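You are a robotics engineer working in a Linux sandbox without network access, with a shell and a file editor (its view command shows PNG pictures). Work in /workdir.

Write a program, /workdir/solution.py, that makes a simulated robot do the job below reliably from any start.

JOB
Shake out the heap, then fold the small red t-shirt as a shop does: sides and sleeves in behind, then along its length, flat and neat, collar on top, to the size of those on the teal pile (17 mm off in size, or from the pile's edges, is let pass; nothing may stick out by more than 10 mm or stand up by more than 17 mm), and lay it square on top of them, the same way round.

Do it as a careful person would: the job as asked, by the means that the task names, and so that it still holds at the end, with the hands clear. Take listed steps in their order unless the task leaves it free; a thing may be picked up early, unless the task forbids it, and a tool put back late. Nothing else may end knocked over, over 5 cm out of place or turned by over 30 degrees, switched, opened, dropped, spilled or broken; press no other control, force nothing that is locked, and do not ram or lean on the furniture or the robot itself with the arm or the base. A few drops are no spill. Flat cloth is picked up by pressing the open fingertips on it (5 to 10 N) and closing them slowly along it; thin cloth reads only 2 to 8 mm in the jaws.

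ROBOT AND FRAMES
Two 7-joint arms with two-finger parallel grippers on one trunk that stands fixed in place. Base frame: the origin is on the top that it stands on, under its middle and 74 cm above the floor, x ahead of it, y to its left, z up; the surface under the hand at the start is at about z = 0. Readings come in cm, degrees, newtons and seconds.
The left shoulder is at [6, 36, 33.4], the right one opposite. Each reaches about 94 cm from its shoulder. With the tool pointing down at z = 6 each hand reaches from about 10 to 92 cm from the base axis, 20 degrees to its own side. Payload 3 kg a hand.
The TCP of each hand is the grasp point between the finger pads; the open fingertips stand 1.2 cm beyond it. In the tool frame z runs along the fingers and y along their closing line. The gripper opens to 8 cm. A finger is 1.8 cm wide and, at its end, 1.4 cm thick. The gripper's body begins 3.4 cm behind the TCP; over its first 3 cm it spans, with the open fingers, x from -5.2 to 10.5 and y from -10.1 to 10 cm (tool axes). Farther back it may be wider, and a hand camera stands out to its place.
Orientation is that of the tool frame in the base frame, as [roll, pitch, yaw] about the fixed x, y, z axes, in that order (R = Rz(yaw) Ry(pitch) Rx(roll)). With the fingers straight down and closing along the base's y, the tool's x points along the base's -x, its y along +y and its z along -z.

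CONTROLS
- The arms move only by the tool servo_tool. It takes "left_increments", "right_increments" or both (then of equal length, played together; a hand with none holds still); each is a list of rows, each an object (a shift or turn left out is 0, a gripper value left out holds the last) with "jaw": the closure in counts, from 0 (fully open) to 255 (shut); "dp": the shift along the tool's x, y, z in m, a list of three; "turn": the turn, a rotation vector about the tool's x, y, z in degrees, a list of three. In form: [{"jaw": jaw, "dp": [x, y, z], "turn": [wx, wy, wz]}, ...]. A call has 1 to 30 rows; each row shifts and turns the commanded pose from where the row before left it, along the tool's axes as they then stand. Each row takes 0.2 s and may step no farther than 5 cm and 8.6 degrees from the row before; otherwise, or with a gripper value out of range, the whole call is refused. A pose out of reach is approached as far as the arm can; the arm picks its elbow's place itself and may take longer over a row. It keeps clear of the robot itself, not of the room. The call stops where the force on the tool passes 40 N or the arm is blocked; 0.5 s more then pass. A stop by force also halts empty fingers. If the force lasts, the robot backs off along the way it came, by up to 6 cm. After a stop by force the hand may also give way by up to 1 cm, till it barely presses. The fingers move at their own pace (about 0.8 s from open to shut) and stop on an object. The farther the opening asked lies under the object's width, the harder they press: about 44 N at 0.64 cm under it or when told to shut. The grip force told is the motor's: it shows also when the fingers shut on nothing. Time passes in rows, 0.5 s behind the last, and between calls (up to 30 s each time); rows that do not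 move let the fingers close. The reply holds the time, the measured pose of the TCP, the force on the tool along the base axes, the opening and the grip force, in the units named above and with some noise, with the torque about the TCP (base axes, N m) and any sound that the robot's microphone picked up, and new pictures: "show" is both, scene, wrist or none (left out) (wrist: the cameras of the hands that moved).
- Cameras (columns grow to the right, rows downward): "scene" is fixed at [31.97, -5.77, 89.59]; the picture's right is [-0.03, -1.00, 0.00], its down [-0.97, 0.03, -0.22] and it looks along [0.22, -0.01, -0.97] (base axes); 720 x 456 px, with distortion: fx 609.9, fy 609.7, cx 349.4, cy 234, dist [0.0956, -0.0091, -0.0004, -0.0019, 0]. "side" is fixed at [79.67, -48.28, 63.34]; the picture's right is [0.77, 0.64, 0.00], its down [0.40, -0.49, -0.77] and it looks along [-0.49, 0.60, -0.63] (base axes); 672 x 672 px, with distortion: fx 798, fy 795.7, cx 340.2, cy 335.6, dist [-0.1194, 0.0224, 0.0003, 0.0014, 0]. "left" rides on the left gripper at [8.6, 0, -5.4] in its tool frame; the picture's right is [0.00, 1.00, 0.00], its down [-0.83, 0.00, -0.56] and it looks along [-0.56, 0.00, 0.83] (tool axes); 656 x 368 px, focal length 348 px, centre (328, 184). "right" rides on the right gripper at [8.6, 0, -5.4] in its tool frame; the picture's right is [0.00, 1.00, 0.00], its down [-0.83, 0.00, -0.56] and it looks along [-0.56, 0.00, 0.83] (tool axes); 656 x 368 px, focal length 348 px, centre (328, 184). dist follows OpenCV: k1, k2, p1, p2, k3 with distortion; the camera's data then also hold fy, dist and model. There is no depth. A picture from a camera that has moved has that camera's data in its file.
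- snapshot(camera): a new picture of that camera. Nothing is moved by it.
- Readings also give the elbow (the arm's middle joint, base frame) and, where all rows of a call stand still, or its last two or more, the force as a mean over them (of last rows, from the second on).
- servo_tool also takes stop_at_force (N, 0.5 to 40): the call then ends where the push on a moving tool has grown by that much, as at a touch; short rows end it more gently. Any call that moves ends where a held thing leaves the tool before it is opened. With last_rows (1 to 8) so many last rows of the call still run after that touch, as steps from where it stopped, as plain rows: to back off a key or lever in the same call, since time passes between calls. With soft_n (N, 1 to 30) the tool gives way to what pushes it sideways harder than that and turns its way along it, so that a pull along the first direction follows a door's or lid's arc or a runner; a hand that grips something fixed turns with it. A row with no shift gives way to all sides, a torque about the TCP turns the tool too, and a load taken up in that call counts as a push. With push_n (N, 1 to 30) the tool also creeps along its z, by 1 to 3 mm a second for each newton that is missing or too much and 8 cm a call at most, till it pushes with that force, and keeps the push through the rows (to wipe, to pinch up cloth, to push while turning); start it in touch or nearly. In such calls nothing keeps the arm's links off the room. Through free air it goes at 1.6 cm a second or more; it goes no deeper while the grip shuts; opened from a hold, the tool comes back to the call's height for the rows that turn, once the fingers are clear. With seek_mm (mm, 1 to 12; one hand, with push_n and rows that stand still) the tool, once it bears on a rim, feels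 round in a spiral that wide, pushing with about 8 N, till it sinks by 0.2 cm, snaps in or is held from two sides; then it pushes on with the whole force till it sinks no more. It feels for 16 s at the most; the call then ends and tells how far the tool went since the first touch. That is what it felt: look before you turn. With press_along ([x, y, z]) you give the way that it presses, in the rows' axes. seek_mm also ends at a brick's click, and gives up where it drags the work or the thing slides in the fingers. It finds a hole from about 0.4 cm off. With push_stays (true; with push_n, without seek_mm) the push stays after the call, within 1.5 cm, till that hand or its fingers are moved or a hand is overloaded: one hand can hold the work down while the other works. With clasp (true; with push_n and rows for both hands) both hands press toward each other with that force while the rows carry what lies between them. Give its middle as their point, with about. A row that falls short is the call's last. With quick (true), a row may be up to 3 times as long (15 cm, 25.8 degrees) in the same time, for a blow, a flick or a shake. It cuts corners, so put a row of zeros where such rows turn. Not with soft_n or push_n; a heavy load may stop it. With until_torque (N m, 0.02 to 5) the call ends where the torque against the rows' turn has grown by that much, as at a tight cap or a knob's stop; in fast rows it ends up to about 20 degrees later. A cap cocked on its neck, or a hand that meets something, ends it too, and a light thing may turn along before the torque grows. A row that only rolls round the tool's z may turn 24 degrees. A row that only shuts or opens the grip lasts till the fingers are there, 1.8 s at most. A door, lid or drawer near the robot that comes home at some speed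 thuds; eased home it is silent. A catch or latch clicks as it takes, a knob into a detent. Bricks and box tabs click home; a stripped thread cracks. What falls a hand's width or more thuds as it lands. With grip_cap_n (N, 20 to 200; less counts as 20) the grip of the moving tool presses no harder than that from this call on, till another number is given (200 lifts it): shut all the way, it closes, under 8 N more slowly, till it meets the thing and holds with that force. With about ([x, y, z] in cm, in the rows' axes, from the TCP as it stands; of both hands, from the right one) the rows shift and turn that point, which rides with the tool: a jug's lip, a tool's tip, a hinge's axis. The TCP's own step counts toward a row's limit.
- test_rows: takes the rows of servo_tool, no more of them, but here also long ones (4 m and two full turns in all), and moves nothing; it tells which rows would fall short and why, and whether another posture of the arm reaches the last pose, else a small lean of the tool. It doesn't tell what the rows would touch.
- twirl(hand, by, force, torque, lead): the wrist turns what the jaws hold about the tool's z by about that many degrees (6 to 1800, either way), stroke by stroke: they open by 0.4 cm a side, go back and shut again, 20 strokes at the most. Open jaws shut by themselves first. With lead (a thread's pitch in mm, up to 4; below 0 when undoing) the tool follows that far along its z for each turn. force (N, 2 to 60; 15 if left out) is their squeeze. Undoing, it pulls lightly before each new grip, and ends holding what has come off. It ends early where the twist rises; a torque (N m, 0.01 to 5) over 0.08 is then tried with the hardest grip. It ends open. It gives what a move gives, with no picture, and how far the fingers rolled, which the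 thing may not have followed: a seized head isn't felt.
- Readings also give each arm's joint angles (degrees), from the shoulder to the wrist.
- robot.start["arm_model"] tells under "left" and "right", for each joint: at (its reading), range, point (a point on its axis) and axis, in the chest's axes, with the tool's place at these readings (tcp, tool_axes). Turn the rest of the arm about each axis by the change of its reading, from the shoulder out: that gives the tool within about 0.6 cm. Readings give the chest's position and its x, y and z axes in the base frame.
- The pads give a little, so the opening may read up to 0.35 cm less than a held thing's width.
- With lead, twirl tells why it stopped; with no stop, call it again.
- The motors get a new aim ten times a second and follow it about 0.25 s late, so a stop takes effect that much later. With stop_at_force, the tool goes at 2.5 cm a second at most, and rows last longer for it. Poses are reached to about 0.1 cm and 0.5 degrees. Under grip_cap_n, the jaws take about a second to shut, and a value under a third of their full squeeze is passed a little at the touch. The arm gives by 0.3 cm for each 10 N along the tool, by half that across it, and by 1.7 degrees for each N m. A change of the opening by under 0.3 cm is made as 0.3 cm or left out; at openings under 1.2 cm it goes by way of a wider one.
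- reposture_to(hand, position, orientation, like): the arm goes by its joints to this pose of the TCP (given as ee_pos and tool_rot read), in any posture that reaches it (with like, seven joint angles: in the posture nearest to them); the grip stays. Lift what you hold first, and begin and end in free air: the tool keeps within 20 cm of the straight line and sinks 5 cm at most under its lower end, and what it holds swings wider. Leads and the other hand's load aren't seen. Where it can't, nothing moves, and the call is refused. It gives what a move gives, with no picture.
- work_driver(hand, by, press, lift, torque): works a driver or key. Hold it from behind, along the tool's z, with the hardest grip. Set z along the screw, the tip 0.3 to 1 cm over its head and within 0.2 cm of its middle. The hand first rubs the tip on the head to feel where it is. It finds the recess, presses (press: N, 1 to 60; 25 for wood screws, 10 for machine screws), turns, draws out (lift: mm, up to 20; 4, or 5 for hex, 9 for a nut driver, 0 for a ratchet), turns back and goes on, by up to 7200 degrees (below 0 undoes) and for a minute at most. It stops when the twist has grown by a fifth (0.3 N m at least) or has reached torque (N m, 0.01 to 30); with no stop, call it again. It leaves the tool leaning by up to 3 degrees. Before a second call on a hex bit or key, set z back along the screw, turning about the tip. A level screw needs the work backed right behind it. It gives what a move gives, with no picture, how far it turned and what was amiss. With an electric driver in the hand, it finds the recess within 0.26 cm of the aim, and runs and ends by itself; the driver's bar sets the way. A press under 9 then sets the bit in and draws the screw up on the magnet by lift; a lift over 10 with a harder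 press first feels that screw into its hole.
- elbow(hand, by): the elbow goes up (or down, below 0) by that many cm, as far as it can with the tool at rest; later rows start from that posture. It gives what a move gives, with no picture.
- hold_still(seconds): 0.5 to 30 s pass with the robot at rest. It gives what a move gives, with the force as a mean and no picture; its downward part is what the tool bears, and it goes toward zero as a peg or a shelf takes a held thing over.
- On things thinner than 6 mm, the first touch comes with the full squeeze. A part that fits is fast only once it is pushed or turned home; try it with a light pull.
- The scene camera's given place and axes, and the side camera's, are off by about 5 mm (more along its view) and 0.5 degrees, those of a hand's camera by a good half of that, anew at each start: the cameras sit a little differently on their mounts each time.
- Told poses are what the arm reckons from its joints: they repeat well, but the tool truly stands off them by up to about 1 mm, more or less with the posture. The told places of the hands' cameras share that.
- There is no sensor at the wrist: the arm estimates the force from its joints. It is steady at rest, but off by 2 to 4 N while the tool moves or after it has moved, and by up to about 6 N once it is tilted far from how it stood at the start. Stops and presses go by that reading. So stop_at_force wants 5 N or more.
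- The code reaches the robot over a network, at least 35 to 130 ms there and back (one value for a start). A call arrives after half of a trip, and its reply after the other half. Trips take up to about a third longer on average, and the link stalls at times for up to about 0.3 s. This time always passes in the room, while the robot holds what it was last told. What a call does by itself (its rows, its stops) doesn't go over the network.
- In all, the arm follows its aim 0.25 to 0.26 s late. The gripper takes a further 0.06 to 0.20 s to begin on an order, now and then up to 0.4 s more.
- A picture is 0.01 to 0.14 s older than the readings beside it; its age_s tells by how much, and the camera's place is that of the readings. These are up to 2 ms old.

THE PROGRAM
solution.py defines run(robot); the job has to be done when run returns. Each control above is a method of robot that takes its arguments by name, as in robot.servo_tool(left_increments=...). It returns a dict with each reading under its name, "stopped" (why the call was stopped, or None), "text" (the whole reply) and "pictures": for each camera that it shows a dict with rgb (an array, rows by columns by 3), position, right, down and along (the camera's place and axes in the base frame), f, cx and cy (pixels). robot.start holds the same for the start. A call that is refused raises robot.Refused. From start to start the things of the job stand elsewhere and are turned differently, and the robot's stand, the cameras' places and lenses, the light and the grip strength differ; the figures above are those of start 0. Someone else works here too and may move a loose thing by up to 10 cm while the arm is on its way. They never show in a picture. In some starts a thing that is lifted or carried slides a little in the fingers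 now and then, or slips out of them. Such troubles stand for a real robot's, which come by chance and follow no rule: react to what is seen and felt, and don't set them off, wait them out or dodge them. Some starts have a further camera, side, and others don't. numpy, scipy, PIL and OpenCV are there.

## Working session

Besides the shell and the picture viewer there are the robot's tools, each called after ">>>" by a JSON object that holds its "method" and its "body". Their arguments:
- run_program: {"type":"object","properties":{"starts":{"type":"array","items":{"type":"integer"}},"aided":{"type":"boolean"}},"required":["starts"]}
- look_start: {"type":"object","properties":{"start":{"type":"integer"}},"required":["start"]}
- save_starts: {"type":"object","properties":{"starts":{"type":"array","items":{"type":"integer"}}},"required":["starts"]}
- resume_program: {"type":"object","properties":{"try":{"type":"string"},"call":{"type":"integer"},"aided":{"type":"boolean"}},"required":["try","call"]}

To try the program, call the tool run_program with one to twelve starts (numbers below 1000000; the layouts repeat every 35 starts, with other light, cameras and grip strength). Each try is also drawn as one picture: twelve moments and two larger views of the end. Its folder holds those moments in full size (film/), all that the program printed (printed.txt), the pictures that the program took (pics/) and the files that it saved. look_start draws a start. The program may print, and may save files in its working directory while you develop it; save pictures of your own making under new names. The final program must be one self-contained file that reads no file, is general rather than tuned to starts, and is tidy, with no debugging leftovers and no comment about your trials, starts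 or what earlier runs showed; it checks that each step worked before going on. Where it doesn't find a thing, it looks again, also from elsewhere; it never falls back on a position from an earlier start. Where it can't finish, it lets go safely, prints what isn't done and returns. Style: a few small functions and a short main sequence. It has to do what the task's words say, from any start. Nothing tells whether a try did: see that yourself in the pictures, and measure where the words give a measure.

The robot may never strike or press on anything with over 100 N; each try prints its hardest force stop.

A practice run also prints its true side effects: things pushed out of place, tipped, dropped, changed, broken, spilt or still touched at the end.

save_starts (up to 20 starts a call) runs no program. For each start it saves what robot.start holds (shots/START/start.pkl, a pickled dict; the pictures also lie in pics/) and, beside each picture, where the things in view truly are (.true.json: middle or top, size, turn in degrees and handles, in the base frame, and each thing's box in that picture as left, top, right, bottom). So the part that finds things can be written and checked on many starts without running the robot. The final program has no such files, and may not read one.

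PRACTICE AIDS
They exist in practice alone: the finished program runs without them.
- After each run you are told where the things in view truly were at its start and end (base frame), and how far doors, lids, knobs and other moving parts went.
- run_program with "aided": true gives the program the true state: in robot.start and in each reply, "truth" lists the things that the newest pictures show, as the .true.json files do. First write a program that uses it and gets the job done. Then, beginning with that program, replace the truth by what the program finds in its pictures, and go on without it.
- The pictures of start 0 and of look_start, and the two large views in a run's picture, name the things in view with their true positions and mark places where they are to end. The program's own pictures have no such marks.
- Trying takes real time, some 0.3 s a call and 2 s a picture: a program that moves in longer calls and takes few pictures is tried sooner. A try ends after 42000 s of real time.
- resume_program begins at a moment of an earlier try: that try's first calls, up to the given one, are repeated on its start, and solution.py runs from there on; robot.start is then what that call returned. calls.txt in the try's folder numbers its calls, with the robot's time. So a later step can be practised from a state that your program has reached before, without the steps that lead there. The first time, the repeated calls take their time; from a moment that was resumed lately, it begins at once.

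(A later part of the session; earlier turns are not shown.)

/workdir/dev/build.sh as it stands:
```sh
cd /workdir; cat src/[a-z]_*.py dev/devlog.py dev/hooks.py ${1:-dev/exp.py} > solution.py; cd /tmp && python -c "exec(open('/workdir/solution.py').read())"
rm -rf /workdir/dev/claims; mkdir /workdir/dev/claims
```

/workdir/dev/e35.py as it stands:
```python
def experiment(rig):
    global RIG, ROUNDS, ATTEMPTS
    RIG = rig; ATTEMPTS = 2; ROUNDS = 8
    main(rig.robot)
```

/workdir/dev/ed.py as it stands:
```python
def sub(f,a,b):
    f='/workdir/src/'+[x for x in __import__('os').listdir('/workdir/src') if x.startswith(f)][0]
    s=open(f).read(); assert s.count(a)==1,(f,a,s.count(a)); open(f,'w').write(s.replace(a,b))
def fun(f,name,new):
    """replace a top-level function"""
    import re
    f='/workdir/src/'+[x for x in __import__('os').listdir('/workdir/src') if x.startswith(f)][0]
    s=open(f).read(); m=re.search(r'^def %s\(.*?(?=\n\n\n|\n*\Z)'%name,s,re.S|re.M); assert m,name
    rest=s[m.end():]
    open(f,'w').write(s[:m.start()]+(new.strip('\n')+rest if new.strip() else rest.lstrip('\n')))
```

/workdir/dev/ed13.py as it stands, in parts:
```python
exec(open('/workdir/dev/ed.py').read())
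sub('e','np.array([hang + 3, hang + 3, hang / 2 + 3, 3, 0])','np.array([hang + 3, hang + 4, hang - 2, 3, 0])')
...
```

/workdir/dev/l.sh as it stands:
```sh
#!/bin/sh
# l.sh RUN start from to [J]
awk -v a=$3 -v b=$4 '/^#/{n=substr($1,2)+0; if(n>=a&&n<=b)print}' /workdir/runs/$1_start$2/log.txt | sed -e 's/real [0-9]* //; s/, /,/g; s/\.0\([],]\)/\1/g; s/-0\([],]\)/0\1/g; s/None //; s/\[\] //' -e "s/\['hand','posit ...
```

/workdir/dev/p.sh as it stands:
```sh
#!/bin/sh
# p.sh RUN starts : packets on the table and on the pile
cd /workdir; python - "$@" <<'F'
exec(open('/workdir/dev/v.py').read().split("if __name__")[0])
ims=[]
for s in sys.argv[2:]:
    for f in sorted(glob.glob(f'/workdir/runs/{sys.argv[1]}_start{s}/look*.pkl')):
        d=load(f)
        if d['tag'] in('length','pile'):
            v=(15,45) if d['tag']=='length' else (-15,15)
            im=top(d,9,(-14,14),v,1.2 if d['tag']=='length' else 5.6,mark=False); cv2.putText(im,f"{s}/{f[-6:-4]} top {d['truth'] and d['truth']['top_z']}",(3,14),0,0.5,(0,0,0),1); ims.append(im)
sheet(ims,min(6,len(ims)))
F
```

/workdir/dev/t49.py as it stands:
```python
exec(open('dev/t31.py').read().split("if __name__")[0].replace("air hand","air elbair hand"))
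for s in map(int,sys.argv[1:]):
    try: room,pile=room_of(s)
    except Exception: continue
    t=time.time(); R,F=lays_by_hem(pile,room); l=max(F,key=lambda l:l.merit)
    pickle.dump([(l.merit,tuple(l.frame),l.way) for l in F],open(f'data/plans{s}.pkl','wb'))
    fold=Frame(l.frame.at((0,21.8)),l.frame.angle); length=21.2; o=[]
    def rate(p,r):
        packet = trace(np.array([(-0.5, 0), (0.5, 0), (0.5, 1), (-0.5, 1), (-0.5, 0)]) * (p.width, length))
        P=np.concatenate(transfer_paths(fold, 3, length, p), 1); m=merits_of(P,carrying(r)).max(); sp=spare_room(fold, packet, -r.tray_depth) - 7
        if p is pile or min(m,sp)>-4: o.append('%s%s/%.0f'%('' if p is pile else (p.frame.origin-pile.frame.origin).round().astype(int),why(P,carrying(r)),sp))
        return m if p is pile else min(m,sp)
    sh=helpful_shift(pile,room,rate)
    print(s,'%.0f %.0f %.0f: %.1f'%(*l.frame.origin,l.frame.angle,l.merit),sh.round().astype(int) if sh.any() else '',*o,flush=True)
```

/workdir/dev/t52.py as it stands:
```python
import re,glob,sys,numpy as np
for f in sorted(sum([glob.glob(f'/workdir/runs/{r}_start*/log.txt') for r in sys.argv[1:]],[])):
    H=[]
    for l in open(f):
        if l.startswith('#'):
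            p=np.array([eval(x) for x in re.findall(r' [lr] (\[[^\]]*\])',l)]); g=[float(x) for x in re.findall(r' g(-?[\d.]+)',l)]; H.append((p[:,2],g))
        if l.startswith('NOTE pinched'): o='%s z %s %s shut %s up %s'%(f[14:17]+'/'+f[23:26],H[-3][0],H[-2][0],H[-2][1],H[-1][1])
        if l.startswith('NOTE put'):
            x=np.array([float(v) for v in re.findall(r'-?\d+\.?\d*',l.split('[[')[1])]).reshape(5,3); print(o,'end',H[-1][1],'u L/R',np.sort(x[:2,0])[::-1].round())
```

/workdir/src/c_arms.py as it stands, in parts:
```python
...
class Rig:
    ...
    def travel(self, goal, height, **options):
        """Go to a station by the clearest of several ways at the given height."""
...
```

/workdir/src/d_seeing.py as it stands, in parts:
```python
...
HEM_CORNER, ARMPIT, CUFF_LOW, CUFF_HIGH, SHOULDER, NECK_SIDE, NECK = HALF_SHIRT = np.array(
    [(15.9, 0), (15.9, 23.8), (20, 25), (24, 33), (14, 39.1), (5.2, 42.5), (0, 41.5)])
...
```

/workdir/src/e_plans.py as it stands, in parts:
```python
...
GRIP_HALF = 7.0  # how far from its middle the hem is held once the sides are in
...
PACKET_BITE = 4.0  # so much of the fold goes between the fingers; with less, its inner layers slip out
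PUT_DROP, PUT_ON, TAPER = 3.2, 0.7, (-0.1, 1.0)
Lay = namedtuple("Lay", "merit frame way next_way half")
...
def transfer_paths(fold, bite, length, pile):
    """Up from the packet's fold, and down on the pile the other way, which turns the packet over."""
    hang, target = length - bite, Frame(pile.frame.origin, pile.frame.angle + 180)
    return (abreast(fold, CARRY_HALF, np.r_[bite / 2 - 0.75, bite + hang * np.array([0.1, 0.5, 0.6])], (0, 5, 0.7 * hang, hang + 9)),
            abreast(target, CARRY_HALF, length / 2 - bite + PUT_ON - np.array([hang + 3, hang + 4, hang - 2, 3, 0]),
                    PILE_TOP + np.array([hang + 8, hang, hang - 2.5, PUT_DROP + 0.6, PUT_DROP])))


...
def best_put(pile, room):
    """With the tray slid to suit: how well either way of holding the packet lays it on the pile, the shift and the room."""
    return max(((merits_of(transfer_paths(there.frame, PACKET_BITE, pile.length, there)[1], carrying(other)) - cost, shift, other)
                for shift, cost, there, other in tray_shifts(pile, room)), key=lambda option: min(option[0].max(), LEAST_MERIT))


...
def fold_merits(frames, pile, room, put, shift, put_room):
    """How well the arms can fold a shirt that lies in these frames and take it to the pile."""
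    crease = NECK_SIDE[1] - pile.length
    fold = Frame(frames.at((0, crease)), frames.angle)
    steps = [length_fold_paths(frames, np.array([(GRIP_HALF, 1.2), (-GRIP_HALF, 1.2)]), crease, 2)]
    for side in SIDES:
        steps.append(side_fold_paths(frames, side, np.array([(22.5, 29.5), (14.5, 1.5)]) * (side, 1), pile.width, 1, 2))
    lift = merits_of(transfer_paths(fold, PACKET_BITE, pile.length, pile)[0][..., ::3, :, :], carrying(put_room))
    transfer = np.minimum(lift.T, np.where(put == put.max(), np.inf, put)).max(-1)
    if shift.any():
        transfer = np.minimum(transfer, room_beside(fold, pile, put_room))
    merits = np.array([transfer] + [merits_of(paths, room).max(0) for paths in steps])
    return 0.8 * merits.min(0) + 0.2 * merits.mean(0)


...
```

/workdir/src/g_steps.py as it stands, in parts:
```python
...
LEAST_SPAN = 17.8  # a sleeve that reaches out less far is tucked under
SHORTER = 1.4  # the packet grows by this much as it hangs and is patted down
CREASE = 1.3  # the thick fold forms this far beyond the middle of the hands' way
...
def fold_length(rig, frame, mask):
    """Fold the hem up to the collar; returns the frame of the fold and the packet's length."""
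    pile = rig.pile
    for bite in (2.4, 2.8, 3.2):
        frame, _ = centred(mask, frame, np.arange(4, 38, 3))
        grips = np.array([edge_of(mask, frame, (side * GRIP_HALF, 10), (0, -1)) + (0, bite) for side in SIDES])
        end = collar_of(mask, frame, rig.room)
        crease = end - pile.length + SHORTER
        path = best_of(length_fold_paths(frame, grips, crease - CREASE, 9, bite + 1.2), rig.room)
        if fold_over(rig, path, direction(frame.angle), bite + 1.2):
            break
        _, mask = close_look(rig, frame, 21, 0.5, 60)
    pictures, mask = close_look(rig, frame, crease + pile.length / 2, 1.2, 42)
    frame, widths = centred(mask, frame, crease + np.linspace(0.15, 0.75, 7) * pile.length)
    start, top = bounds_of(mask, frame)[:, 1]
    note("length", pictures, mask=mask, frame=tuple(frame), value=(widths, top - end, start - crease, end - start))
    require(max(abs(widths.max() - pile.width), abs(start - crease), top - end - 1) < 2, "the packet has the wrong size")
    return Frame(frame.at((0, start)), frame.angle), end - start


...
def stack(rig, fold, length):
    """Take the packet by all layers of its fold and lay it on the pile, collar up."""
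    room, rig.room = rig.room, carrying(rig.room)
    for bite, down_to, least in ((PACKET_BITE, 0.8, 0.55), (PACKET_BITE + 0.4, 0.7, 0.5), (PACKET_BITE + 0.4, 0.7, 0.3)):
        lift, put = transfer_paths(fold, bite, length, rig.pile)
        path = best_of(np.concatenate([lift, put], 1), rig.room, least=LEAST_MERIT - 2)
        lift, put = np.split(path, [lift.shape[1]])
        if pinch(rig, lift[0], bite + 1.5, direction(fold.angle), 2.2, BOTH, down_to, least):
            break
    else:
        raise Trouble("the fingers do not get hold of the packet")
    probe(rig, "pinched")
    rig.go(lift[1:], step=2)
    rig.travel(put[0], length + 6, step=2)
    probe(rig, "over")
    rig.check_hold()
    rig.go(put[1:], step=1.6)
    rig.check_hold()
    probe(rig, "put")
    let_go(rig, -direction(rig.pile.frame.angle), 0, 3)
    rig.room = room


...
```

View /workdir/viz/a.jpg

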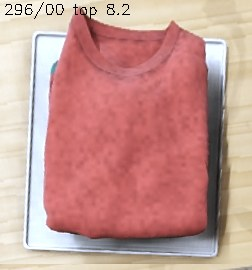

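```bash
cd /workdir && cat > dev/ed14.py <<'E'
exec(open('/workdir/dev/ed.py').read())
sub('e','hang, target = length - bite,','hang, target = length - bite + 2.3,')
sub('e','np.array([hang + 3, hang + 4, hang - 2, 3, 0])','np.array([hang + 2, hang + 2.5, hang - 3.5, 3, 0])')
sub('e','np.array([hang + 8, hang, hang - 2.5,','np.array([hang + 7, hang, hang - 2.5,')
sub('e','0.7 * hang, hang + 9','0.7 * hang, hang + 8')
sub('e','3.2, 0.7, (-0.1','3.2, 1.3, (-0.1')
sub('g','SHORTER = 1.4','SHORTER = 2.6')
sub('g','top - end - 1) < 2','top - end - 3.5) < 2')
sub('g','rig.travel(put[0], length + 6, step=2)','rig.travel(put[0], lift[-1, 0, 2], step=2)')
sub('e','transfer_paths(there.frame, PACKET_BITE, pile.length, there)','transfer_paths(there.frame, PACKET_BITE, pile.length - SHORTER, there)')
sub('e','transfer_paths(fold, PACKET_BITE, pile.length, pile)','transfer_paths(fold, PACKET_BITE, pile.length - SHORTER, pile)')
sub('e','crease = NECK_SIDE[1] - pile.length','crease = NECK_SIDE[1] - pile.length + SHORTER')
sub('e','np.array([(GRIP_HALF, 1.2), (-GRIP_HALF, 1.2)]), crease, 2)','np.array([(GRIP_HALF, 2), (-GRIP_HALF, 2)]), crease - CREASE, 2)')
sub('g','''SHORTER = 2.6  # the packet grows by this much as it hangs and is patted down
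CREASE = 1.3  # the thick fold forms this far beyond the middle of the hands' way
''','')
sub('e','PUT_DROP, PUT_ON, TAPER','''SHORTER = 2.6  # the packet grows by this much as it hangs and is patted down
CREASE = 1.3  # the thick fold forms this far beyond the middle of the hands' way
PUT_DROP, PUT_ON, TAPER''')
E
python dev/ed14.py; sed 's/ATTEMPTS = 2; ROUNDS = 8/ATTEMPTS = 1; ROUNDS = 9/' dev/e35.py > dev/e45.py; sh dev/build.sh dev/e45.py; (python dev/t49.py 10 16 3 1 7 11 > /tmp/a.txt & python dev/t49.py 18 4 14 17 21 22 23 > /tmp/b.txt; wait; cat /tmp/a.txt /tmp/b.txt); python dev/fake.py all | tail -4
```

```text
10 32 -15 -2: 0.2 [ 12 -17] -15.8(w1 k2 gap)/19 [  8 -12]-3.7(w0 k6 Lnear)/5 [ 12 -17]-0.4(w0 k0 Lhand)/-2
16 37 -19 6: -1.2 [ 5 -5] -8.7(w0 k6 Lnear)/15 [ 5 -5]-0.6(w0 k6 Lcol)/7
3 20 -4 17: -0.2  -3.5(w0 k8 Rfar)/15
1 26 -6 -15: 2.1  -0.3(w0 k4 Lelbx)/15
7 22 1 -29: 1.6  1.2(w0 k0 Rnear)/13
11 25 2 -35: 1.5  1.5/11
18 33 -22 3: -1.0 [ 6 -4] -4.9(w0 k7 Lair)/14 [ 6 -4]0.2(w0 k4 Lcol)/6
4 58 3 -102: -0.1  -1.3(w1 k5 gap)/12
14 24 -1 -36: -0.1  0.1(w0 k0 gap)/12
17 31 -27 61: 1.5  0.9(w0 k0 gap)/-1
21 20 1 -29: 0.5  1.0(w0 k0 gap)/9
22 22 1 -31: 1.4  0.7(w0 k0 gap)/12
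23 23 3 -31: 2.1  -0.6(w0 k8 Rfar)/11
Setback: the shirt is not square on the pile
Not done: the red shirt does not lie neatly folded on the pile.
```

>>> {"method": "run_program", "body": {"starts": [284,290,296,298,281,287,291,294,297,301,302,303], "aided": true}}

```text
start 284: the program ran to its end; ended at 514 s after 285 calls; force stops 0; side effects: none; picture: runs/048_start284/film.png
truly, at the start (base frame, cm): small red t-shirt middle [49.7, 8.1, 3.1], its own corners (two of the hem, then the upper outer ends) [[50.2, 11.5, 0.8], [48.4, 9.5, 0.1], [39.4, 7.0, 0.1], [59.8, 5.9, 0.2]], the middle of its top edge [49.2, 3.4, 0.2], 21% lying open; folded teal t-shirt middle [25.8, 16.4, 3.6], turned 167.0 degrees; folded teal t-shirt middle [26.2, 15.1, 1.5], turned 165.0 degrees; t-shirt tray middle [26.1, 15.8, 0.5], turned 166.0 degrees
truly, at the end (base frame, cm): small red t-shirt middle [25.6, 18.1, 5.8], its own corners (two of the hem, then the upper outer ends) [[25.2, 5.8, 5.1], [15.9, 10.0, 5.2], [29.4, 13.1, 6.7], [21.3, 17.7, 5.1]], the middle of its top edge [21.1, 7.2, 5.1], 27% lying open
Setback: the shirt is not square on the pile
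Not done: the red shirt does not lie neatly folded on the pile.

start 290: the program ran to its end; ended at 686 s after 385 calls; force stops 0; side effects: none; picture: runs/048_start290/film.png
truly, at the start (base frame, cm): small red t-shirt middle [59.2, -4.3, 3.1], its own corners (two of the hem, then the upper outer ends) [[60.4, -1.2, 0.8], [58.2, -2.7, 0.1], [48.9, -3.1, 0.1], [68.5, -8.9, 0.2]], the middle of its top edge [57.6, -8.8, 0.2], 22% lying open; folded teal t-shirt middle [26.2, 22.0, 3.6], turned 124.0 degrees; folded teal t-shirt middle [25.5, 21.4, 1.5], turned 122.0 degrees; t-shirt tray middle [26.1, 21.4, 0.5], turned 123.0 degrees
truly, at the end (base frame, cm): small red t-shirt middle [27.1, 23.6, 5.8], its own corners (two of the hem, then the upper outer ends) [[20.1, 14.3, 4.9], [14.0, 24.5, 4.9], [23.1, 28.3, 6.6], [22.4, 22.5, 6.0]], the middle of its top edge [18.2, 16.8, 4.8], 27% lying open; folded teal t-shirt middle [26.6, 22.1, 3.6], turned 124.0 degrees; folded teal t-shirt middle [26.0, 21.4, 1.5], turned 121.0 degrees; t-shirt tray middle [26.5, 21.4, 0.5], turned 123.0 degrees
The red shirt lies folded on the pile.

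start 296: the program ran to its end; ended at 470 s after 247 calls; force stops 0; side effects: none; picture: runs/048_start296/film.png
truly, at the start (base frame, cm): small red t-shirt middle [61.8, -2.4, 3.1], its own corners (two of the hem, then the upper outer ends) [[62.7, 0.9, 0.8], [60.7, -0.8, 0.1], [51.4, -2.3, 0.1], [71.6, -5.8, 0.2]], the middle of its top edge [60.8, -7.0, 0.2], 21% lying open; folded teal t-shirt middle [31.4, 15.9, 3.6], turned 131.0 degrees; folded teal t-shirt middle [30.5, 15.4, 1.5], turned 128.0 degrees; t-shirt tray middle [31.3, 15.2, 0.5], turned 130.0 degrees
truly, at the end (base frame, cm): small red t-shirt middle [33.0, 16.6, 5.9], its own corners (two of the hem, then the upper outer ends) [[28.5, 9.9, 5.5], [22.5, 14.6, 4.9], [28.9, 11.1, 6.2], [29.7, 17.9, 6.1]], the middle of its top edge [24.6, 8.5, 4.8], 27% lying open; folded teal t-shirt middle [31.5, 15.7, 3.6], turned 131.0 degrees; folded teal t-shirt middle [30.6, 15.1, 1.5], turned 128.0 degrees; t-shirt tray middle [31.4, 15.0, 0.5], turned 130.0 degrees
The red shirt lies folded on the pile.

start 298: the program ran to its end; ended at 474 s after 265 calls; force stops 0; side effects: none; picture: runs/048_start298/film.png
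truly, at the start (base frame, cm): small red t-shirt middle [55.4, -9.1, 3.1], its own corners (two of the hem, then the upper outer ends) [[57.1, -6.1, 0.8], [54.7, -7.3, 0.1], [45.4, -6.3, 0.1], [64.0, -14.9, 0.2]], the middle of its top edge [53.2, -13.2, 0.2], 21% lying open; folded teal t-shirt middle [34.6, 17.3, 3.6], turned 142.0 degrees; folded teal t-shirt middle [34.3, 16.0, 1.5], turned 139.0 degrees; t-shirt tray middle [34.7, 16.6, 0.5], turned 141.0 degrees
truly, at the end (base frame, cm): small red t-shirt middle [35.4, 18.2, 5.9], its own corners (two of the hem, then the upper outer ends) [[31.3, 7.8, 4.8], [24.4, 13.7, 5.1], [36.0, 16.2, 6.8], [31.8, 16.5, 5.3]], the middle of its top edge [29.3, 8.2, 4.8], 27% lying open; folded teal t-shirt middle [34.8, 17.6, 3.6], turned 142.0 degrees; folded teal t-shirt middle [34.5, 16.2, 1.5], turned 140.0 degrees; t-shirt tray middle [34.8, 16.9, 0.5], turned 141.0 degrees
The red shirt lies folded on the pile.

start 281: the program ran to its end; ended at 191 s after 112 calls; force stops 0; side effects: none; picture: runs/048_start281/film.png
truly, at the start (base frame, cm): small red t-shirt middle [56.5, -6.5, 3.1], its own corners (two of the hem, then the upper outer ends) [[59.4, -4.7, 0.8], [56.7, -4.6, 0.1], [48.8, 0.4, 0.1], [61.6, -15.6, 0.2]], the middle of its top edge [52.7, -9.3, 0.2], 21% lying open; folded teal t-shirt middle [48.5, 34.9, 3.6], turned 112.0 degrees; folded teal t-shirt middle [47.7, 33.6, 1.5], turned 110.0 degrees; t-shirt tray middle [48.2, 34.3, 0.5], turned 111.0 degrees
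truly, at the end (base frame, cm): small red t-shirt middle [40.7, -8.2, 0.4], its own corners (two of the hem, then the upper outer ends) [[42.0, -34.2, 2.1], [17.0, -18.7, 1.7], [29.7, 9.5, 1.3], [66.9, -10.8, 0.8]], the middle of its top edge [51.3, 9.1, 0.2], 97% lying open; folded teal t-shirt middle [48.5, 34.9, 3.6], turned 112.0 degrees
Setback: the arms have no room for the next move
Not done: the red shirt does not lie neatly folded on the pile.

start 287: the program ran to its end; ended at 385 s after 199 calls; force stops 1, the hardest at 60 N; side effects: none; picture: runs/048_start287/film.png
truly, at the start (base frame, cm): small red t-shirt middle [52.5, -2.3, 3.1], its own corners (two of the hem, then the upper outer ends) [[55.9, -2.0, 0.8], [53.6, -0.7, 0.1], [49.2, 7.6, 0.1], [52.4, -12.6, 0.2]], the middle of its top edge [47.8, -2.8, 0.2], 22% lying open; folded teal t-shirt middle [53.8, 30.9, 3.6], turned 89.0 degrees; folded teal t-shirt middle [52.6, 30.2, 1.5], turned 86.0 degrees; t-shirt tray middle [53.3, 30.4, 0.5], turned 87.0 degrees
truly, at the end (base frame, cm): small red t-shirt middle [56.5, 30.5, 5.9], its own corners (two of the hem, then the upper outer ends) [[46.2, 26.5, 4.8], [48.5, 34.4, 5.6], [54.6, 25.4, 6.4], [54.3, 36.3, 6.2]], the middle of its top edge [44.5, 29.2, 4.8], 26% lying open; folded teal t-shirt middle [53.9, 30.9, 3.6], turned 89.0 degrees; folded teal t-shirt middle [52.6, 30.2, 1.5], turned 86.0 degrees; t-shirt tray middle [53.3, 30.4, 0.5], turned 87.0 degrees
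The red shirt lies folded on the pile.

start 291: the program ran to its end; ended at 399 s after 203 calls; force stops 1, the hardest at 52 N; side effects: none; picture: runs/048_start291/film.png
truly, at the start (base frame, cm): small red t-shirt middle [53.8, -6.5, 3.1], its own corners (two of the hem, then the upper outer ends) [[57.0, -5.3, 0.8], [54.4, -4.7, 0.1], [47.8, 1.9, 0.1], [56.8, -16.4, 0.2]], the middle of its top edge [49.5, -8.3, 0.2], 21% lying open; folded teal t-shirt middle [57.7, 28.2, 3.6], turned 86.0 degrees; folded teal t-shirt middle [56.5, 27.8, 1.5], turned 84.0 degrees; t-shirt tray middle [57.2, 27.8, 0.5], turned 85.0 degrees
truly, at the end (base frame, cm): small red t-shirt middle [59.1, 27.5, 5.9], its own corners (two of the hem, then the upper outer ends) [[48.9, 24.3, 4.8], [48.2, 30.7, 5.0], [58.0, 22.5, 5.9], [54.8, 29.3, 6.3]], the middle of its top edge [48.2, 27.7, 5.1], 26% lying open; folded teal t-shirt middle [57.7, 28.2, 3.6], turned 86.0 degrees; folded teal t-shirt middle [56.5, 27.8, 1.5], turned 84.0 degrees; t-shirt tray middle [57.2, 27.8, 0.5], turned 85.0 degrees
The red shirt lies folded on the pile.

start 294: the program ran to its end; ended at 397 s after 209 calls; force stops 0; side effects: none; picture: runs/048_start294/film.png
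truly, at the start (base frame, cm): small red t-shirt middle [50.7, -10.9, 3.1], its own corners (two of the hem, then the upper outer ends) [[54.0, -11.9, 0.8], [52.3, -9.8, 0.1], [51.3, -0.5, 0.1], [46.8, -20.5, 0.2]], the middle of its top edge [46.2, -9.6, 0.2], 21% lying open; folded teal t-shirt middle [58.3, 24.2, 3.6], turned 67.0 degrees; folded teal t-shirt middle [57.4, 24.7, 1.5], turned 64.0 degrees; t-shirt tray middle [57.6, 24.0, 0.5], turned 66.0 degrees
truly, at the end (base frame, cm): small red t-shirt middle [60.2, 22.8, 5.8], its own corners (two of the hem, then the upper outer ends) [[49.5, 24.1, 5.7], [50.2, 30.3, 5.6], [56.5, 18.2, 6.3], [57.1, 25.4, 6.1]], the middle of its top edge [49.5, 26.3, 6.1], 26% lying open; folded teal t-shirt middle [58.3, 24.2, 3.6], turned 67.0 degrees; folded teal t-shirt middle [57.4, 24.7, 1.5], turned 64.0 degrees; t-shirt tray middle [57.6, 24.0, 0.5], turned 66.0 degrees
The red shirt lies folded on the pile.

start 297: the program ran to its end; ended at 392 s after 227 calls; force stops 1, the hardest at 52 N; side effects: none; picture: runs/048_start297/film.png
truly, at the start (base frame, cm): small red t-shirt middle [55.4, -19.3, 3.1], its own corners (two of the hem, then the upper outer ends) [[58.8, -19.2, 0.8], [56.5, -17.8, 0.1], [52.3, -9.4, 0.1], [55.1, -29.7, 0.2]], the middle of its top edge [50.7, -19.7, 0.2], 21% lying open; folded teal t-shirt middle [60.3, 29.3, 3.6], turned 65.0 degrees; folded teal t-shirt middle [59.4, 29.4, 1.5], turned 63.0 degrees; t-shirt tray middle [59.7, 29.1, 0.5], turned 64.0 degrees
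truly, at the end (base frame, cm): small red t-shirt middle [61.0, 29.2, 6.0], its own corners (two of the hem, then the upper outer ends) [[48.4, 29.6, 5.4], [54.7, 37.5, 5.1], [57.0, 27.8, 6.6], [57.7, 32.4, 7.3]], the middle of its top edge [51.3, 34.6, 4.9], 27% lying open; folded teal t-shirt middle [60.3, 29.3, 3.6], turned 65.0 degrees; folded teal t-shirt middle [59.4, 29.4, 1.5], turned 63.0 degrees; t-shirt tray middle [59.7, 29.1, 0.5], turned 64.0 degrees
The red shirt lies folded on the pile.

start 301: the program ran to its end; ended at 403 s after 208 calls; force stops 0; side effects: none; picture: runs/048_start301/film.png
truly, at the start (base frame, cm): small red t-shirt middle [51.0, -16.7, 3.1], its own corners (two of the hem, then the upper outer ends) [[54.3, -16.2, 0.8], [52.0, -15.0, 0.1], [46.9, -7.1, 0.1], [51.7, -27.0, 0.2]], the middle of its top edge [46.4, -17.5, 0.2], 21% lying open; folded teal t-shirt middle [53.2, 28.4, 3.6], turned 98.0 degrees; folded teal t-shirt middle [52.1, 27.6, 1.5], turned 96.0 degrees; t-shirt tray middle [52.7, 27.8, 0.5], turned 97.0 degrees
truly, at the end (base frame, cm): small red t-shirt middle [54.6, 28.4, 6.0], its own corners (two of the hem, then the upper outer ends) [[46.0, 22.5, 5.1], [45.8, 28.0, 6.0], [51.6, 28.7, 7.6], [49.3, 27.7, 5.7]], the middle of its top edge [43.3, 26.4, 4.8], 27% lying open; folded teal t-shirt middle [53.2, 28.4, 3.6], turned 98.0 degrees; folded teal t-shirt middle [52.1, 27.6, 1.5], turned 96.0 degrees; t-shirt tray middle [52.7, 27.8, 0.5], turned 97.0 degrees
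The red shirt lies folded on the pile.

start 302: the program ran to its end; ended at 398 s after 202 calls; force stops 2, the hardest at 56 N; side effects: none; picture: runs/048_start302/film.png
truly, at the start (base frame, cm): small red t-shirt middle [54.4, -5.0, 3.1], its own corners (two of the hem, then the upper outer ends) [[57.5, -3.7, 0.8], [54.9, -3.1, 0.1], [48.2, 3.4, 0.1], [57.5, -14.8, 0.2]], the middle of its top edge [50.0, -6.9, 0.2], 21% lying open; folded teal t-shirt middle [54.2, 29.6, 3.6], turned 89.0 degrees; folded teal t-shirt middle [52.9, 29.1, 1.5], turned 86.0 degrees; t-shirt tray middle [53.7, 29.1, 0.5], turned 87.0 degrees
truly, at the end (base frame, cm): small red t-shirt middle [55.3, 29.2, 5.8], its own corners (two of the hem, then the upper outer ends) [[43.6, 23.5, 4.8], [45.8, 32.6, 5.7], [52.5, 24.6, 6.4], [51.5, 33.8, 5.9]], the middle of its top edge [43.9, 30.4, 4.9], 27% lying open; folded teal t-shirt middle [54.2, 29.6, 3.6], turned 89.0 degrees; folded teal t-shirt middle [52.9, 29.1, 1.5], turned 86.0 degrees; t-shirt tray middle [53.7, 29.1, 0.5], turned 87.0 degrees
The red shirt lies folded on the pile.

start 303: the program ran to its end; ended at 379 s after 197 calls; force stops 2, the hardest at 59 N; side effects: none; picture: runs/048_start303/film.png
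truly, at the start (base frame, cm): small red t-shirt middle [54.0, -7.5, 3.1], its own corners (two of the hem, then the upper outer ends) [[57.4, -8.0, 0.8], [55.4, -6.2, 0.1], [52.7, 2.8, 0.1], [51.9, -17.7, 0.2]], the middle of its top edge [49.3, -7.1, 0.2], 21% lying open; folded teal t-shirt middle [57.4, 32.4, 3.6], turned 97.0 degrees; folded teal t-shirt middle [56.3, 31.6, 1.5], turned 95.0 degrees; t-shirt tray middle [56.9, 31.9, 0.5], turned 96.0 degrees
truly, at the end (base frame, cm): small red t-shirt middle [59.2, 32.5, 5.8], its own corners (two of the hem, then the upper outer ends) [[50.1, 26.8, 4.8], [48.6, 34.3, 5.0], [56.8, 27.6, 6.0], [55.2, 36.0, 5.6]], the middle of its top edge [47.6, 32.1, 4.8], 28% lying open; folded teal t-shirt middle [57.4, 32.4, 3.6], turned 97.0 degrees; folded teal t-shirt middle [56.3, 31.6, 1.5], turned 95.0 degrees; t-shirt tray middle [56.9, 31.9, 0.5], turned 96.0 degrees
The red shirt lies folded on the pile.
```

```bash
cd /workdir; python dev/n.py 048 | cut -c1-260; python dev/t52.py 048; sh dev/p.sh 048 284 290 296 298 281 287 291 294 297 301 302 303
```

```text
281 P[0.8[00]] S9.0 S0.9 H57:1>0F(30,-27,60) f0.7/21/24/43.4 dn !!110 the arms have no room for the next m
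284 P[0.15[00]] S9.0 S1.9 S1.8 S1.0 H135:0>1F(57,3,-101) f0.6/25/24/42.9 dn side184 side204 LEN226 18.5x19.7 P[-0.77[00]] 
   PILE283 [[20.25 22.98] [18.85 21.8] [-1.93 -1.04 -0.14 -0.18] [0.63 0.29 0.78 0.89] 0.9] top 7.9
   !!283 the shirt is not square on the pile
287 P[1.56[00]] S9.0 S1.3 H58:1>0F(21,0,-28) f0.6/24/24/42.9 dn side107 side125 LEN147 17.9x20.7 P[-0.67[00]] 
   PILE199 [[17.84 22.71] [17.35 21.6] [1.07 -1.06 0.02 -0.91] [0.32 0.2 0.17 0.9] 0.7] top 8.1
290 P[-0.11[00]] S9.0 S1.0 H59:1>0F(32,-18,0) f0.5/19/24/42.9 UP S0.6 H102:0>1>0(54,1,-97) f0.5/19/19/42.7 dn S0.7 H145:0>1>1(68,-6,-134) f0.7/25/19/43.2 UP S0.6 H191:1>0F(32,-18,0) f0.5/19/19/43.0 dn side242 side260 LEN286 18.1x20.5 P[-15.87[12.05-17.2]] MOVE
   PILE385 [[19.92 22.77] [19.15 21.9] [-1.02 -0.8 -0.19 -0.83] [0.36 0.13 0.41 0.73] -6.3] top 7.9
291 P[1.36[00]] S9.0 S1.0 H59:1>0F(23,0,-32) f0.6/24/20/43.1 dn side110 side128 LEN152 17.9x19.8 P[1.05[00]] 
   PILE203 [[18.39 22.23] [17.85 20.65] [0.86 -0.17 0.42 -0.42] [0.24 0.22 0.29 1.37] 0.6] top 7.9
294 P[-0.39[00]] S9.0 S0.8 H61:1>0F(23,1,-37) f0.4/24/18/42.7 dn side112 side130 LEN156 18.1x19.7 P[-0.21[00]] 
   PILE209 [[18.68 22.09] [17.95 21.15] [0.87 -1.02 0.77 -1.22] [0.34 0.2 0.39 0.75] 0.6] top 7.6
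296 P[-1.2[00]] S9.0 S0.8 H59:1>0F(36,-18,6) f0.5/24/20/43.1 dn side112 side130 LEN156 18.9x19.8 P[-10.42[9.09-10.65]] MOVED 172 [ 9.1 -10.8] 0.0 P[1[00]] MOVED 236 [-9. 10.6] 0.0 
   PILE247 [[19.78 22.71] [18.4 21.6] [-0.76 -0.55 -0.2 -0.54] [0.79 0.26 0.59 0.86] 0.4] top 7.8
297 P[1.48[00]] S9.0 S1.0 H57:1>0F(31,-26,64) f0.5/23/19/42.9 dn side132 side152 LEN173 18.4x19.5 P[0.92[00]] 
   PILE227 [[19.48 21.83] [18.9 21.05] [-0.25 0.52 0.37 -0.04] [0.14 0.01 0.44 0.76] 0.3] top 7.9
298 P[-1.02[00]] S9.0 S1.1 H58:1>0F(33,-21,3) f0.7/23/19/43.3 dn side114 side132 LEN165 18.8x19.6 P[-4.7[5.59-4.21]] MOVED 182 [ 5.5 -4.1] 0.0 P[0.72[00]] MOVED 254 [-5.4 4.4] 0.0 
   PILE265 [[19.6 22.57] [19.35 21.7] [-0.22 0.21 0.11 0.03] [0.15 0.24 0.1 0.64] 0.8] top 8.1
301 P[0.04[00]] S9.0 S0.9 H61:1>0F(19,0,-28) f0.5/19/20/43.0 dn side112 side130 LEN153 18.3x19.5 P[0.72[00]] 
   PILE208 [[18.99 22.73] [18.45 21.45] [0.36 -0.49 0.49 -0.19] [0.2 0.21 0.35 1.06] 1.2] top 8.3
302 P[1.22[00]] S9.0 S0.8 H59:1>0F(21,0,-30) f0.5/24/24/43.1 dn side110 side128 LEN150 18.5x19.8 P[0.4[00]] 
   PILE202 [[18.8 22.2] [18.35 21.5] [0.08 -0.17 0.12 -0.23] [0.3 0.15 0.15 0.55] 0.6] top 7.6
303 P[2.1[00]] S9.0 S0.9 H57:1>0F(22,3,-30) f0.5/24/24/42.9 dn side108 side126 LEN146 18.6x19.8 P[0.87[00]] 
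   PILE197 [[19.63 23] [19.3 22.05] [-0.31 -0.76 0.15 -0.52] [0.12 0.1 0.22 0.85] 0.4] top 7.2
048/284 z [1.  1.1] [1.  1.1] shut [0.73, 0.78] up [0.71, 0.78] end [0.67, 0.73] u L/R [ 2. -8.]
048/287 z [1. 1.] [1.  0.9] shut [0.79, 0.69] up [0.78, 0.69] end [0.72, 0.68] u L/R [ 4. -4.]
048/290 z [0.9 0.9] [1. 1.] shut [0.8, 0.84] up [0.8, 0.8] end [0.76, 0.76] u L/R [ 8. -4.]
048/291 z [0.9 1. ] [0.9 1. ] shut [0.76, 0.85] up [0.73, 0.83] end [0.71, 0.78] u L/R [ 2. -4.]
048/294 z [0.9 0.9] [1. 1.] shut [0.69, 0.9] up [0.69, 0.9] end [0.69, 0.87] u L/R [ 2. -3.]
048/296 z [1.1 0.9] [1.1 0.9] shut [0.76, 0.78] up [0.76, 0.74] end [0.74, 0.74] u L/R [ 5. -2.]
048/297 z [0.9 1.1] [1. 1.] shut [0.77, 0.86] up [0.74, 0.78] end [0.69, 0.77] u L/R [ 5. -5.]
048/298 z [0.9 1.1] [1. 1.] shut [0.84, 0.72] up [0.84, 0.7] end [0.75, 0.67] u L/R [ 6. -3.]
048/301 z [1.  0.9] [1.  0.9] shut [0.71, 0.68] up [0.7, 0.66] end [0.7, 0.65] u L/R [ 1. -4.]
048/302 z [0.9 0.9] [1.  0.9] shut [0.82, 0.68] up [0.78, 0.68] end [0.76, 0.67] u L/R [ 3. -6.]
048/303 z [1.  0.9] [1.  0.8] shut [0.74, 0.78] up [0.7, 0.74] end [0.7, 0.7] u L/R [ 3. -5.]
```

View /workdir/viz/a.jpg

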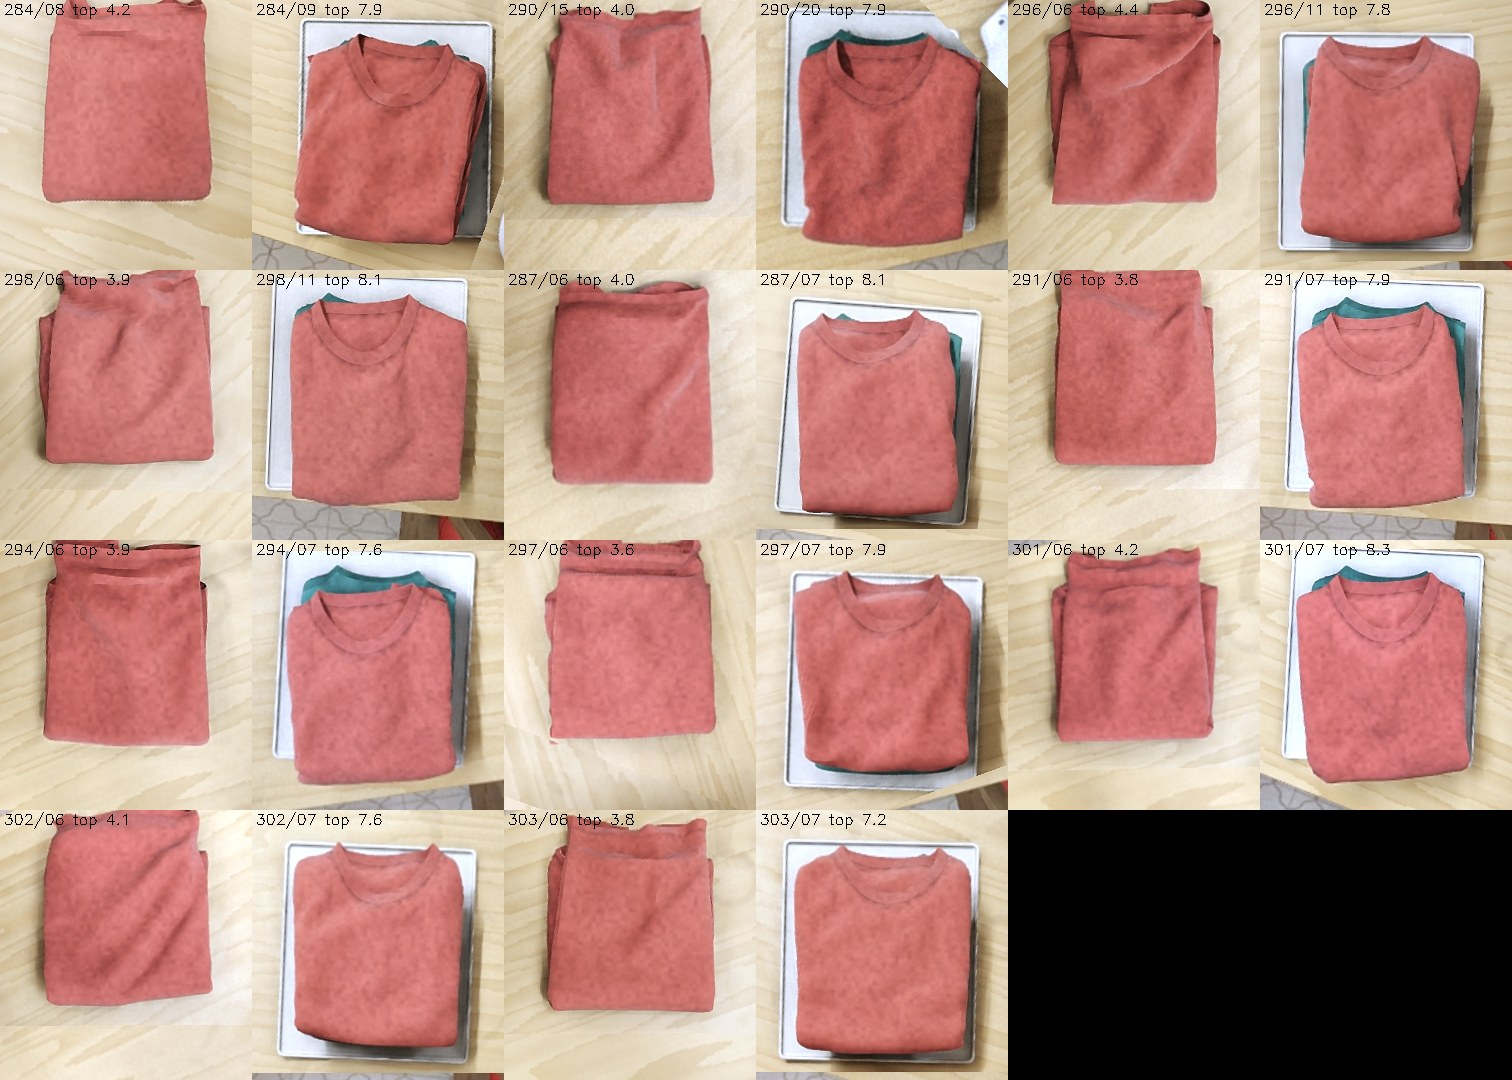

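```bash
cd /workdir && python dev/t45.py 048; sh dev/l.sh 048 281 88 112; sh dev/l.sh 048 284 240 258; cat dev/t8.py
```

```text
048/284 a0  14  14 dL   0  31 dR -18   0 end  23 -18 g 0.67 0.73 u[ 2 -3] [ 1 -7] [ 2 -8] W 20.2 L 23.0 du -1.0
048/287 a0  14  -4 dL   0  31 dR   0  18 end   6  18 g 0.72 0.68 u[-1  3] [-2  4] [-4  4] W 17.8 L 22.7 du 0.5
048/290 a0  10  14 dL -14  22 dR -14  22 end  -5  18 g 0.76 0.76 u[0 5] [-1  9] [-4  8] W 19.9 L 22.8 du -0.6
048/291 a0  14   0 dL   0  18 dR   0  14 end   6  14 g 0.71 0.78 u[0 5] [-3  3] [-4  2] W 18.4 L 22.2 du 0.6
048/294 a0  14  -4 dL   0  18 dR   0   4 end  18   4 g 0.69 0.87 u[-2  2] [-2  2] [-3  2] W 18.7 L 22.1 du 0.8
048/296 a0  14  10 dL -10  18 dR -10  22 end -10  22 g 0.74 0.74 u[-2  5] [-2  5] [-2  5] W 19.8 L 22.7 du -0.5
048/297 a0  14  14 dL  -4  18 dR  -4   6 end   6   0 g 0.69 0.77 u[1 3] [-4  4] [-5  5] W 19.5 L 21.8 du 0.1
048/298 a0  10  14 dL -14  22 dR -14  31 end -14  31 g 0.75 0.67 u[-1  2] [-2  5] [-3  6] W 19.6 L 22.6 du -0.1
048/301 a0  14  -4 dL   0  23 dR  -0   4 end  22  -0 g 0.70 0.65 u[-1  2] [-4  1] [-4  1] W 19.0 L 22.7 du 0.4
048/302 a0  14  -4 dL  -4  18 dR   0  24 end  -4  24 g 0.76 0.67 u[-1  2] [-5  3] [-6  3] W 18.8 L 22.2 du 0.1
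048/303 a0  14   0 dL  -4  18 dR  -0  26 end  -4  26 g 0.70 0.70 u[-2  1] [-4  3] [-5  3] W 19.6 L 23.0 du -0.1
#90 l [17.8,-19.1,0.9,-30.1,-4.5,2.6] g4.03 r [42.4,-35.4,5.1,149.8,0.1,-0.1] g3.99 2 servo
#98 l [16.4,-21.7,9.1,-29.7,-4.5,-19.9] g4.03 r [41.9,-36.5,9.1,149.9,-3.1,-17.8] g3.99 5 servo
#100 l [18.4,-18.2,17.9,-29.9,-13.2,-25.1] g4.03 r [43.9,-33,18,150,-3,-17.8] g3.99 3 servo
#101 l [40.7,56,32,-45,0,0.1] g4.03 r [43.9,-33,18,149.9,-3.1,-17.8] g3.99 repos
#102 l [40.7,56,32,-45,0.1,0.1] g4.03 r [52.6,-4.6,51.5,195.1,7.8,2.2] g3.99 repos
#104 l [40.7,56,32,-45,0.1,0.1] g4.03 r [30.4,-10.6,51.5,14.9,-7.6,-2.1] g3.99 repos
#106 l [49.5,6.3,22.7,-121.8,5.7,9.6] g4.03 r [30.4,-10.6,51.5,15,-7.6,-2.1] g3.99 repos
#107 l [49.5,6.2,22.7,-121.8,5.7,9.5] g4.03 r [45.3,-42.9,32,44.8,-0.1,0.2] g3.99 repos
#109 l [48.2,4.3,22.8,58,-5.8,-9.6] g4.03 r [45.4,-42.9,32,44.8,-0.1,0.1] g3.99 repos
#111 l [47,22,44.1,-90,0,-0.1] g4.03 r [45.4,-42.9,32,44.8,-0.1,0.1] g3.99 repos
#112 l [47,22,44.1,-89.9,0,0] g4.03 r [47,-22,44,89.8,0.2,-0.1] g3.99 repos
#240 l [46.6,-21.4,1,-10.4,13.7,-2.6] g0.73 r [58.6,-23.6,1.1,169.6,-13.9,2.9] g0.78 10 servo
#241 l [46.5,-21.4,1.9,-10.5,13.6,-2.6] g0.71 r [58.5,-23.7,1.7,169.6,-14,2.9] g0.78 1 servo
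#245 l [44.7,-32.1,26,-10.8,44.4,-8.3] g0.71 r [56.4,-34.3,26.1,169.3,0,-0.1] g0.78 15 servo
#247 l [45.6,6.6,27.8,-114.2,-12.7,-28.7] g0.69 r [41.1,-3.9,27.9,65.6,0.1,0] g0.76 30 servo
#249 l [29,2.6,29.3,-192.8,-41.4,-17.7] g0.67 r [17.6,5.3,29.3,-13.1,-0.9,14.5] g0.73 16 servo
#252 l [29,2.6,29.2,-192.7,-41.4,-17.6] g0.67 r [17.6,5.3,29.3,-13.2,-0.7,14.6] g0.73 ['hand','by'] 0 elbow
#254 l [33.6,21.9,7.4,-193.1,-41.5,-17.4] g0.67 r [22.1,24.8,7.5,-12.9,2.1,26.6] g0.73 22 servo
#257 l [34,23.4,15.3,-193.4,-41.1,-17.6] g3.0 r [22.4,26.1,15.5,-12.9,2,26.7] g2.96 9 servo
#258 l [34,23.4,15.3,-193.3,-41.3,-17.7] g3.0 r [43.6,-49.6,31.9,44.7,0.2,0.1] g2.96 repos
import pickle, cv2, numpy as np, sys, time,os,glob
sys.path.insert(0,'dev')
np.set_printoptions(precision=1,suppress=True,linewidth=200)
exec(''.join(open(f).read() for f in sorted(glob.glob('src/[a-z]_*.py'))))
def room_of(s):
    d=pickle.load(open(f'data/s{s}.pkl','rb')); T=np.load(f'data/table{s}.npy')
    V=[balanced(v,T) for v in d['views'][:6]]
    if d['truth']:
        top=max([x for x in d['truth'] if 'teal' in x['name']],key=lambda x:x['centre'][2]); P=Frame(np.array(top['centre'][:2]),top['yaw']+90)
    else: P=box_round(patch_in(V,is_teal,3.7,T),-100).frame
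    return room_round(T,box_round(patch_in(V,is_teal,3.5,T),0)),Box(P,18.3,22.0)
```

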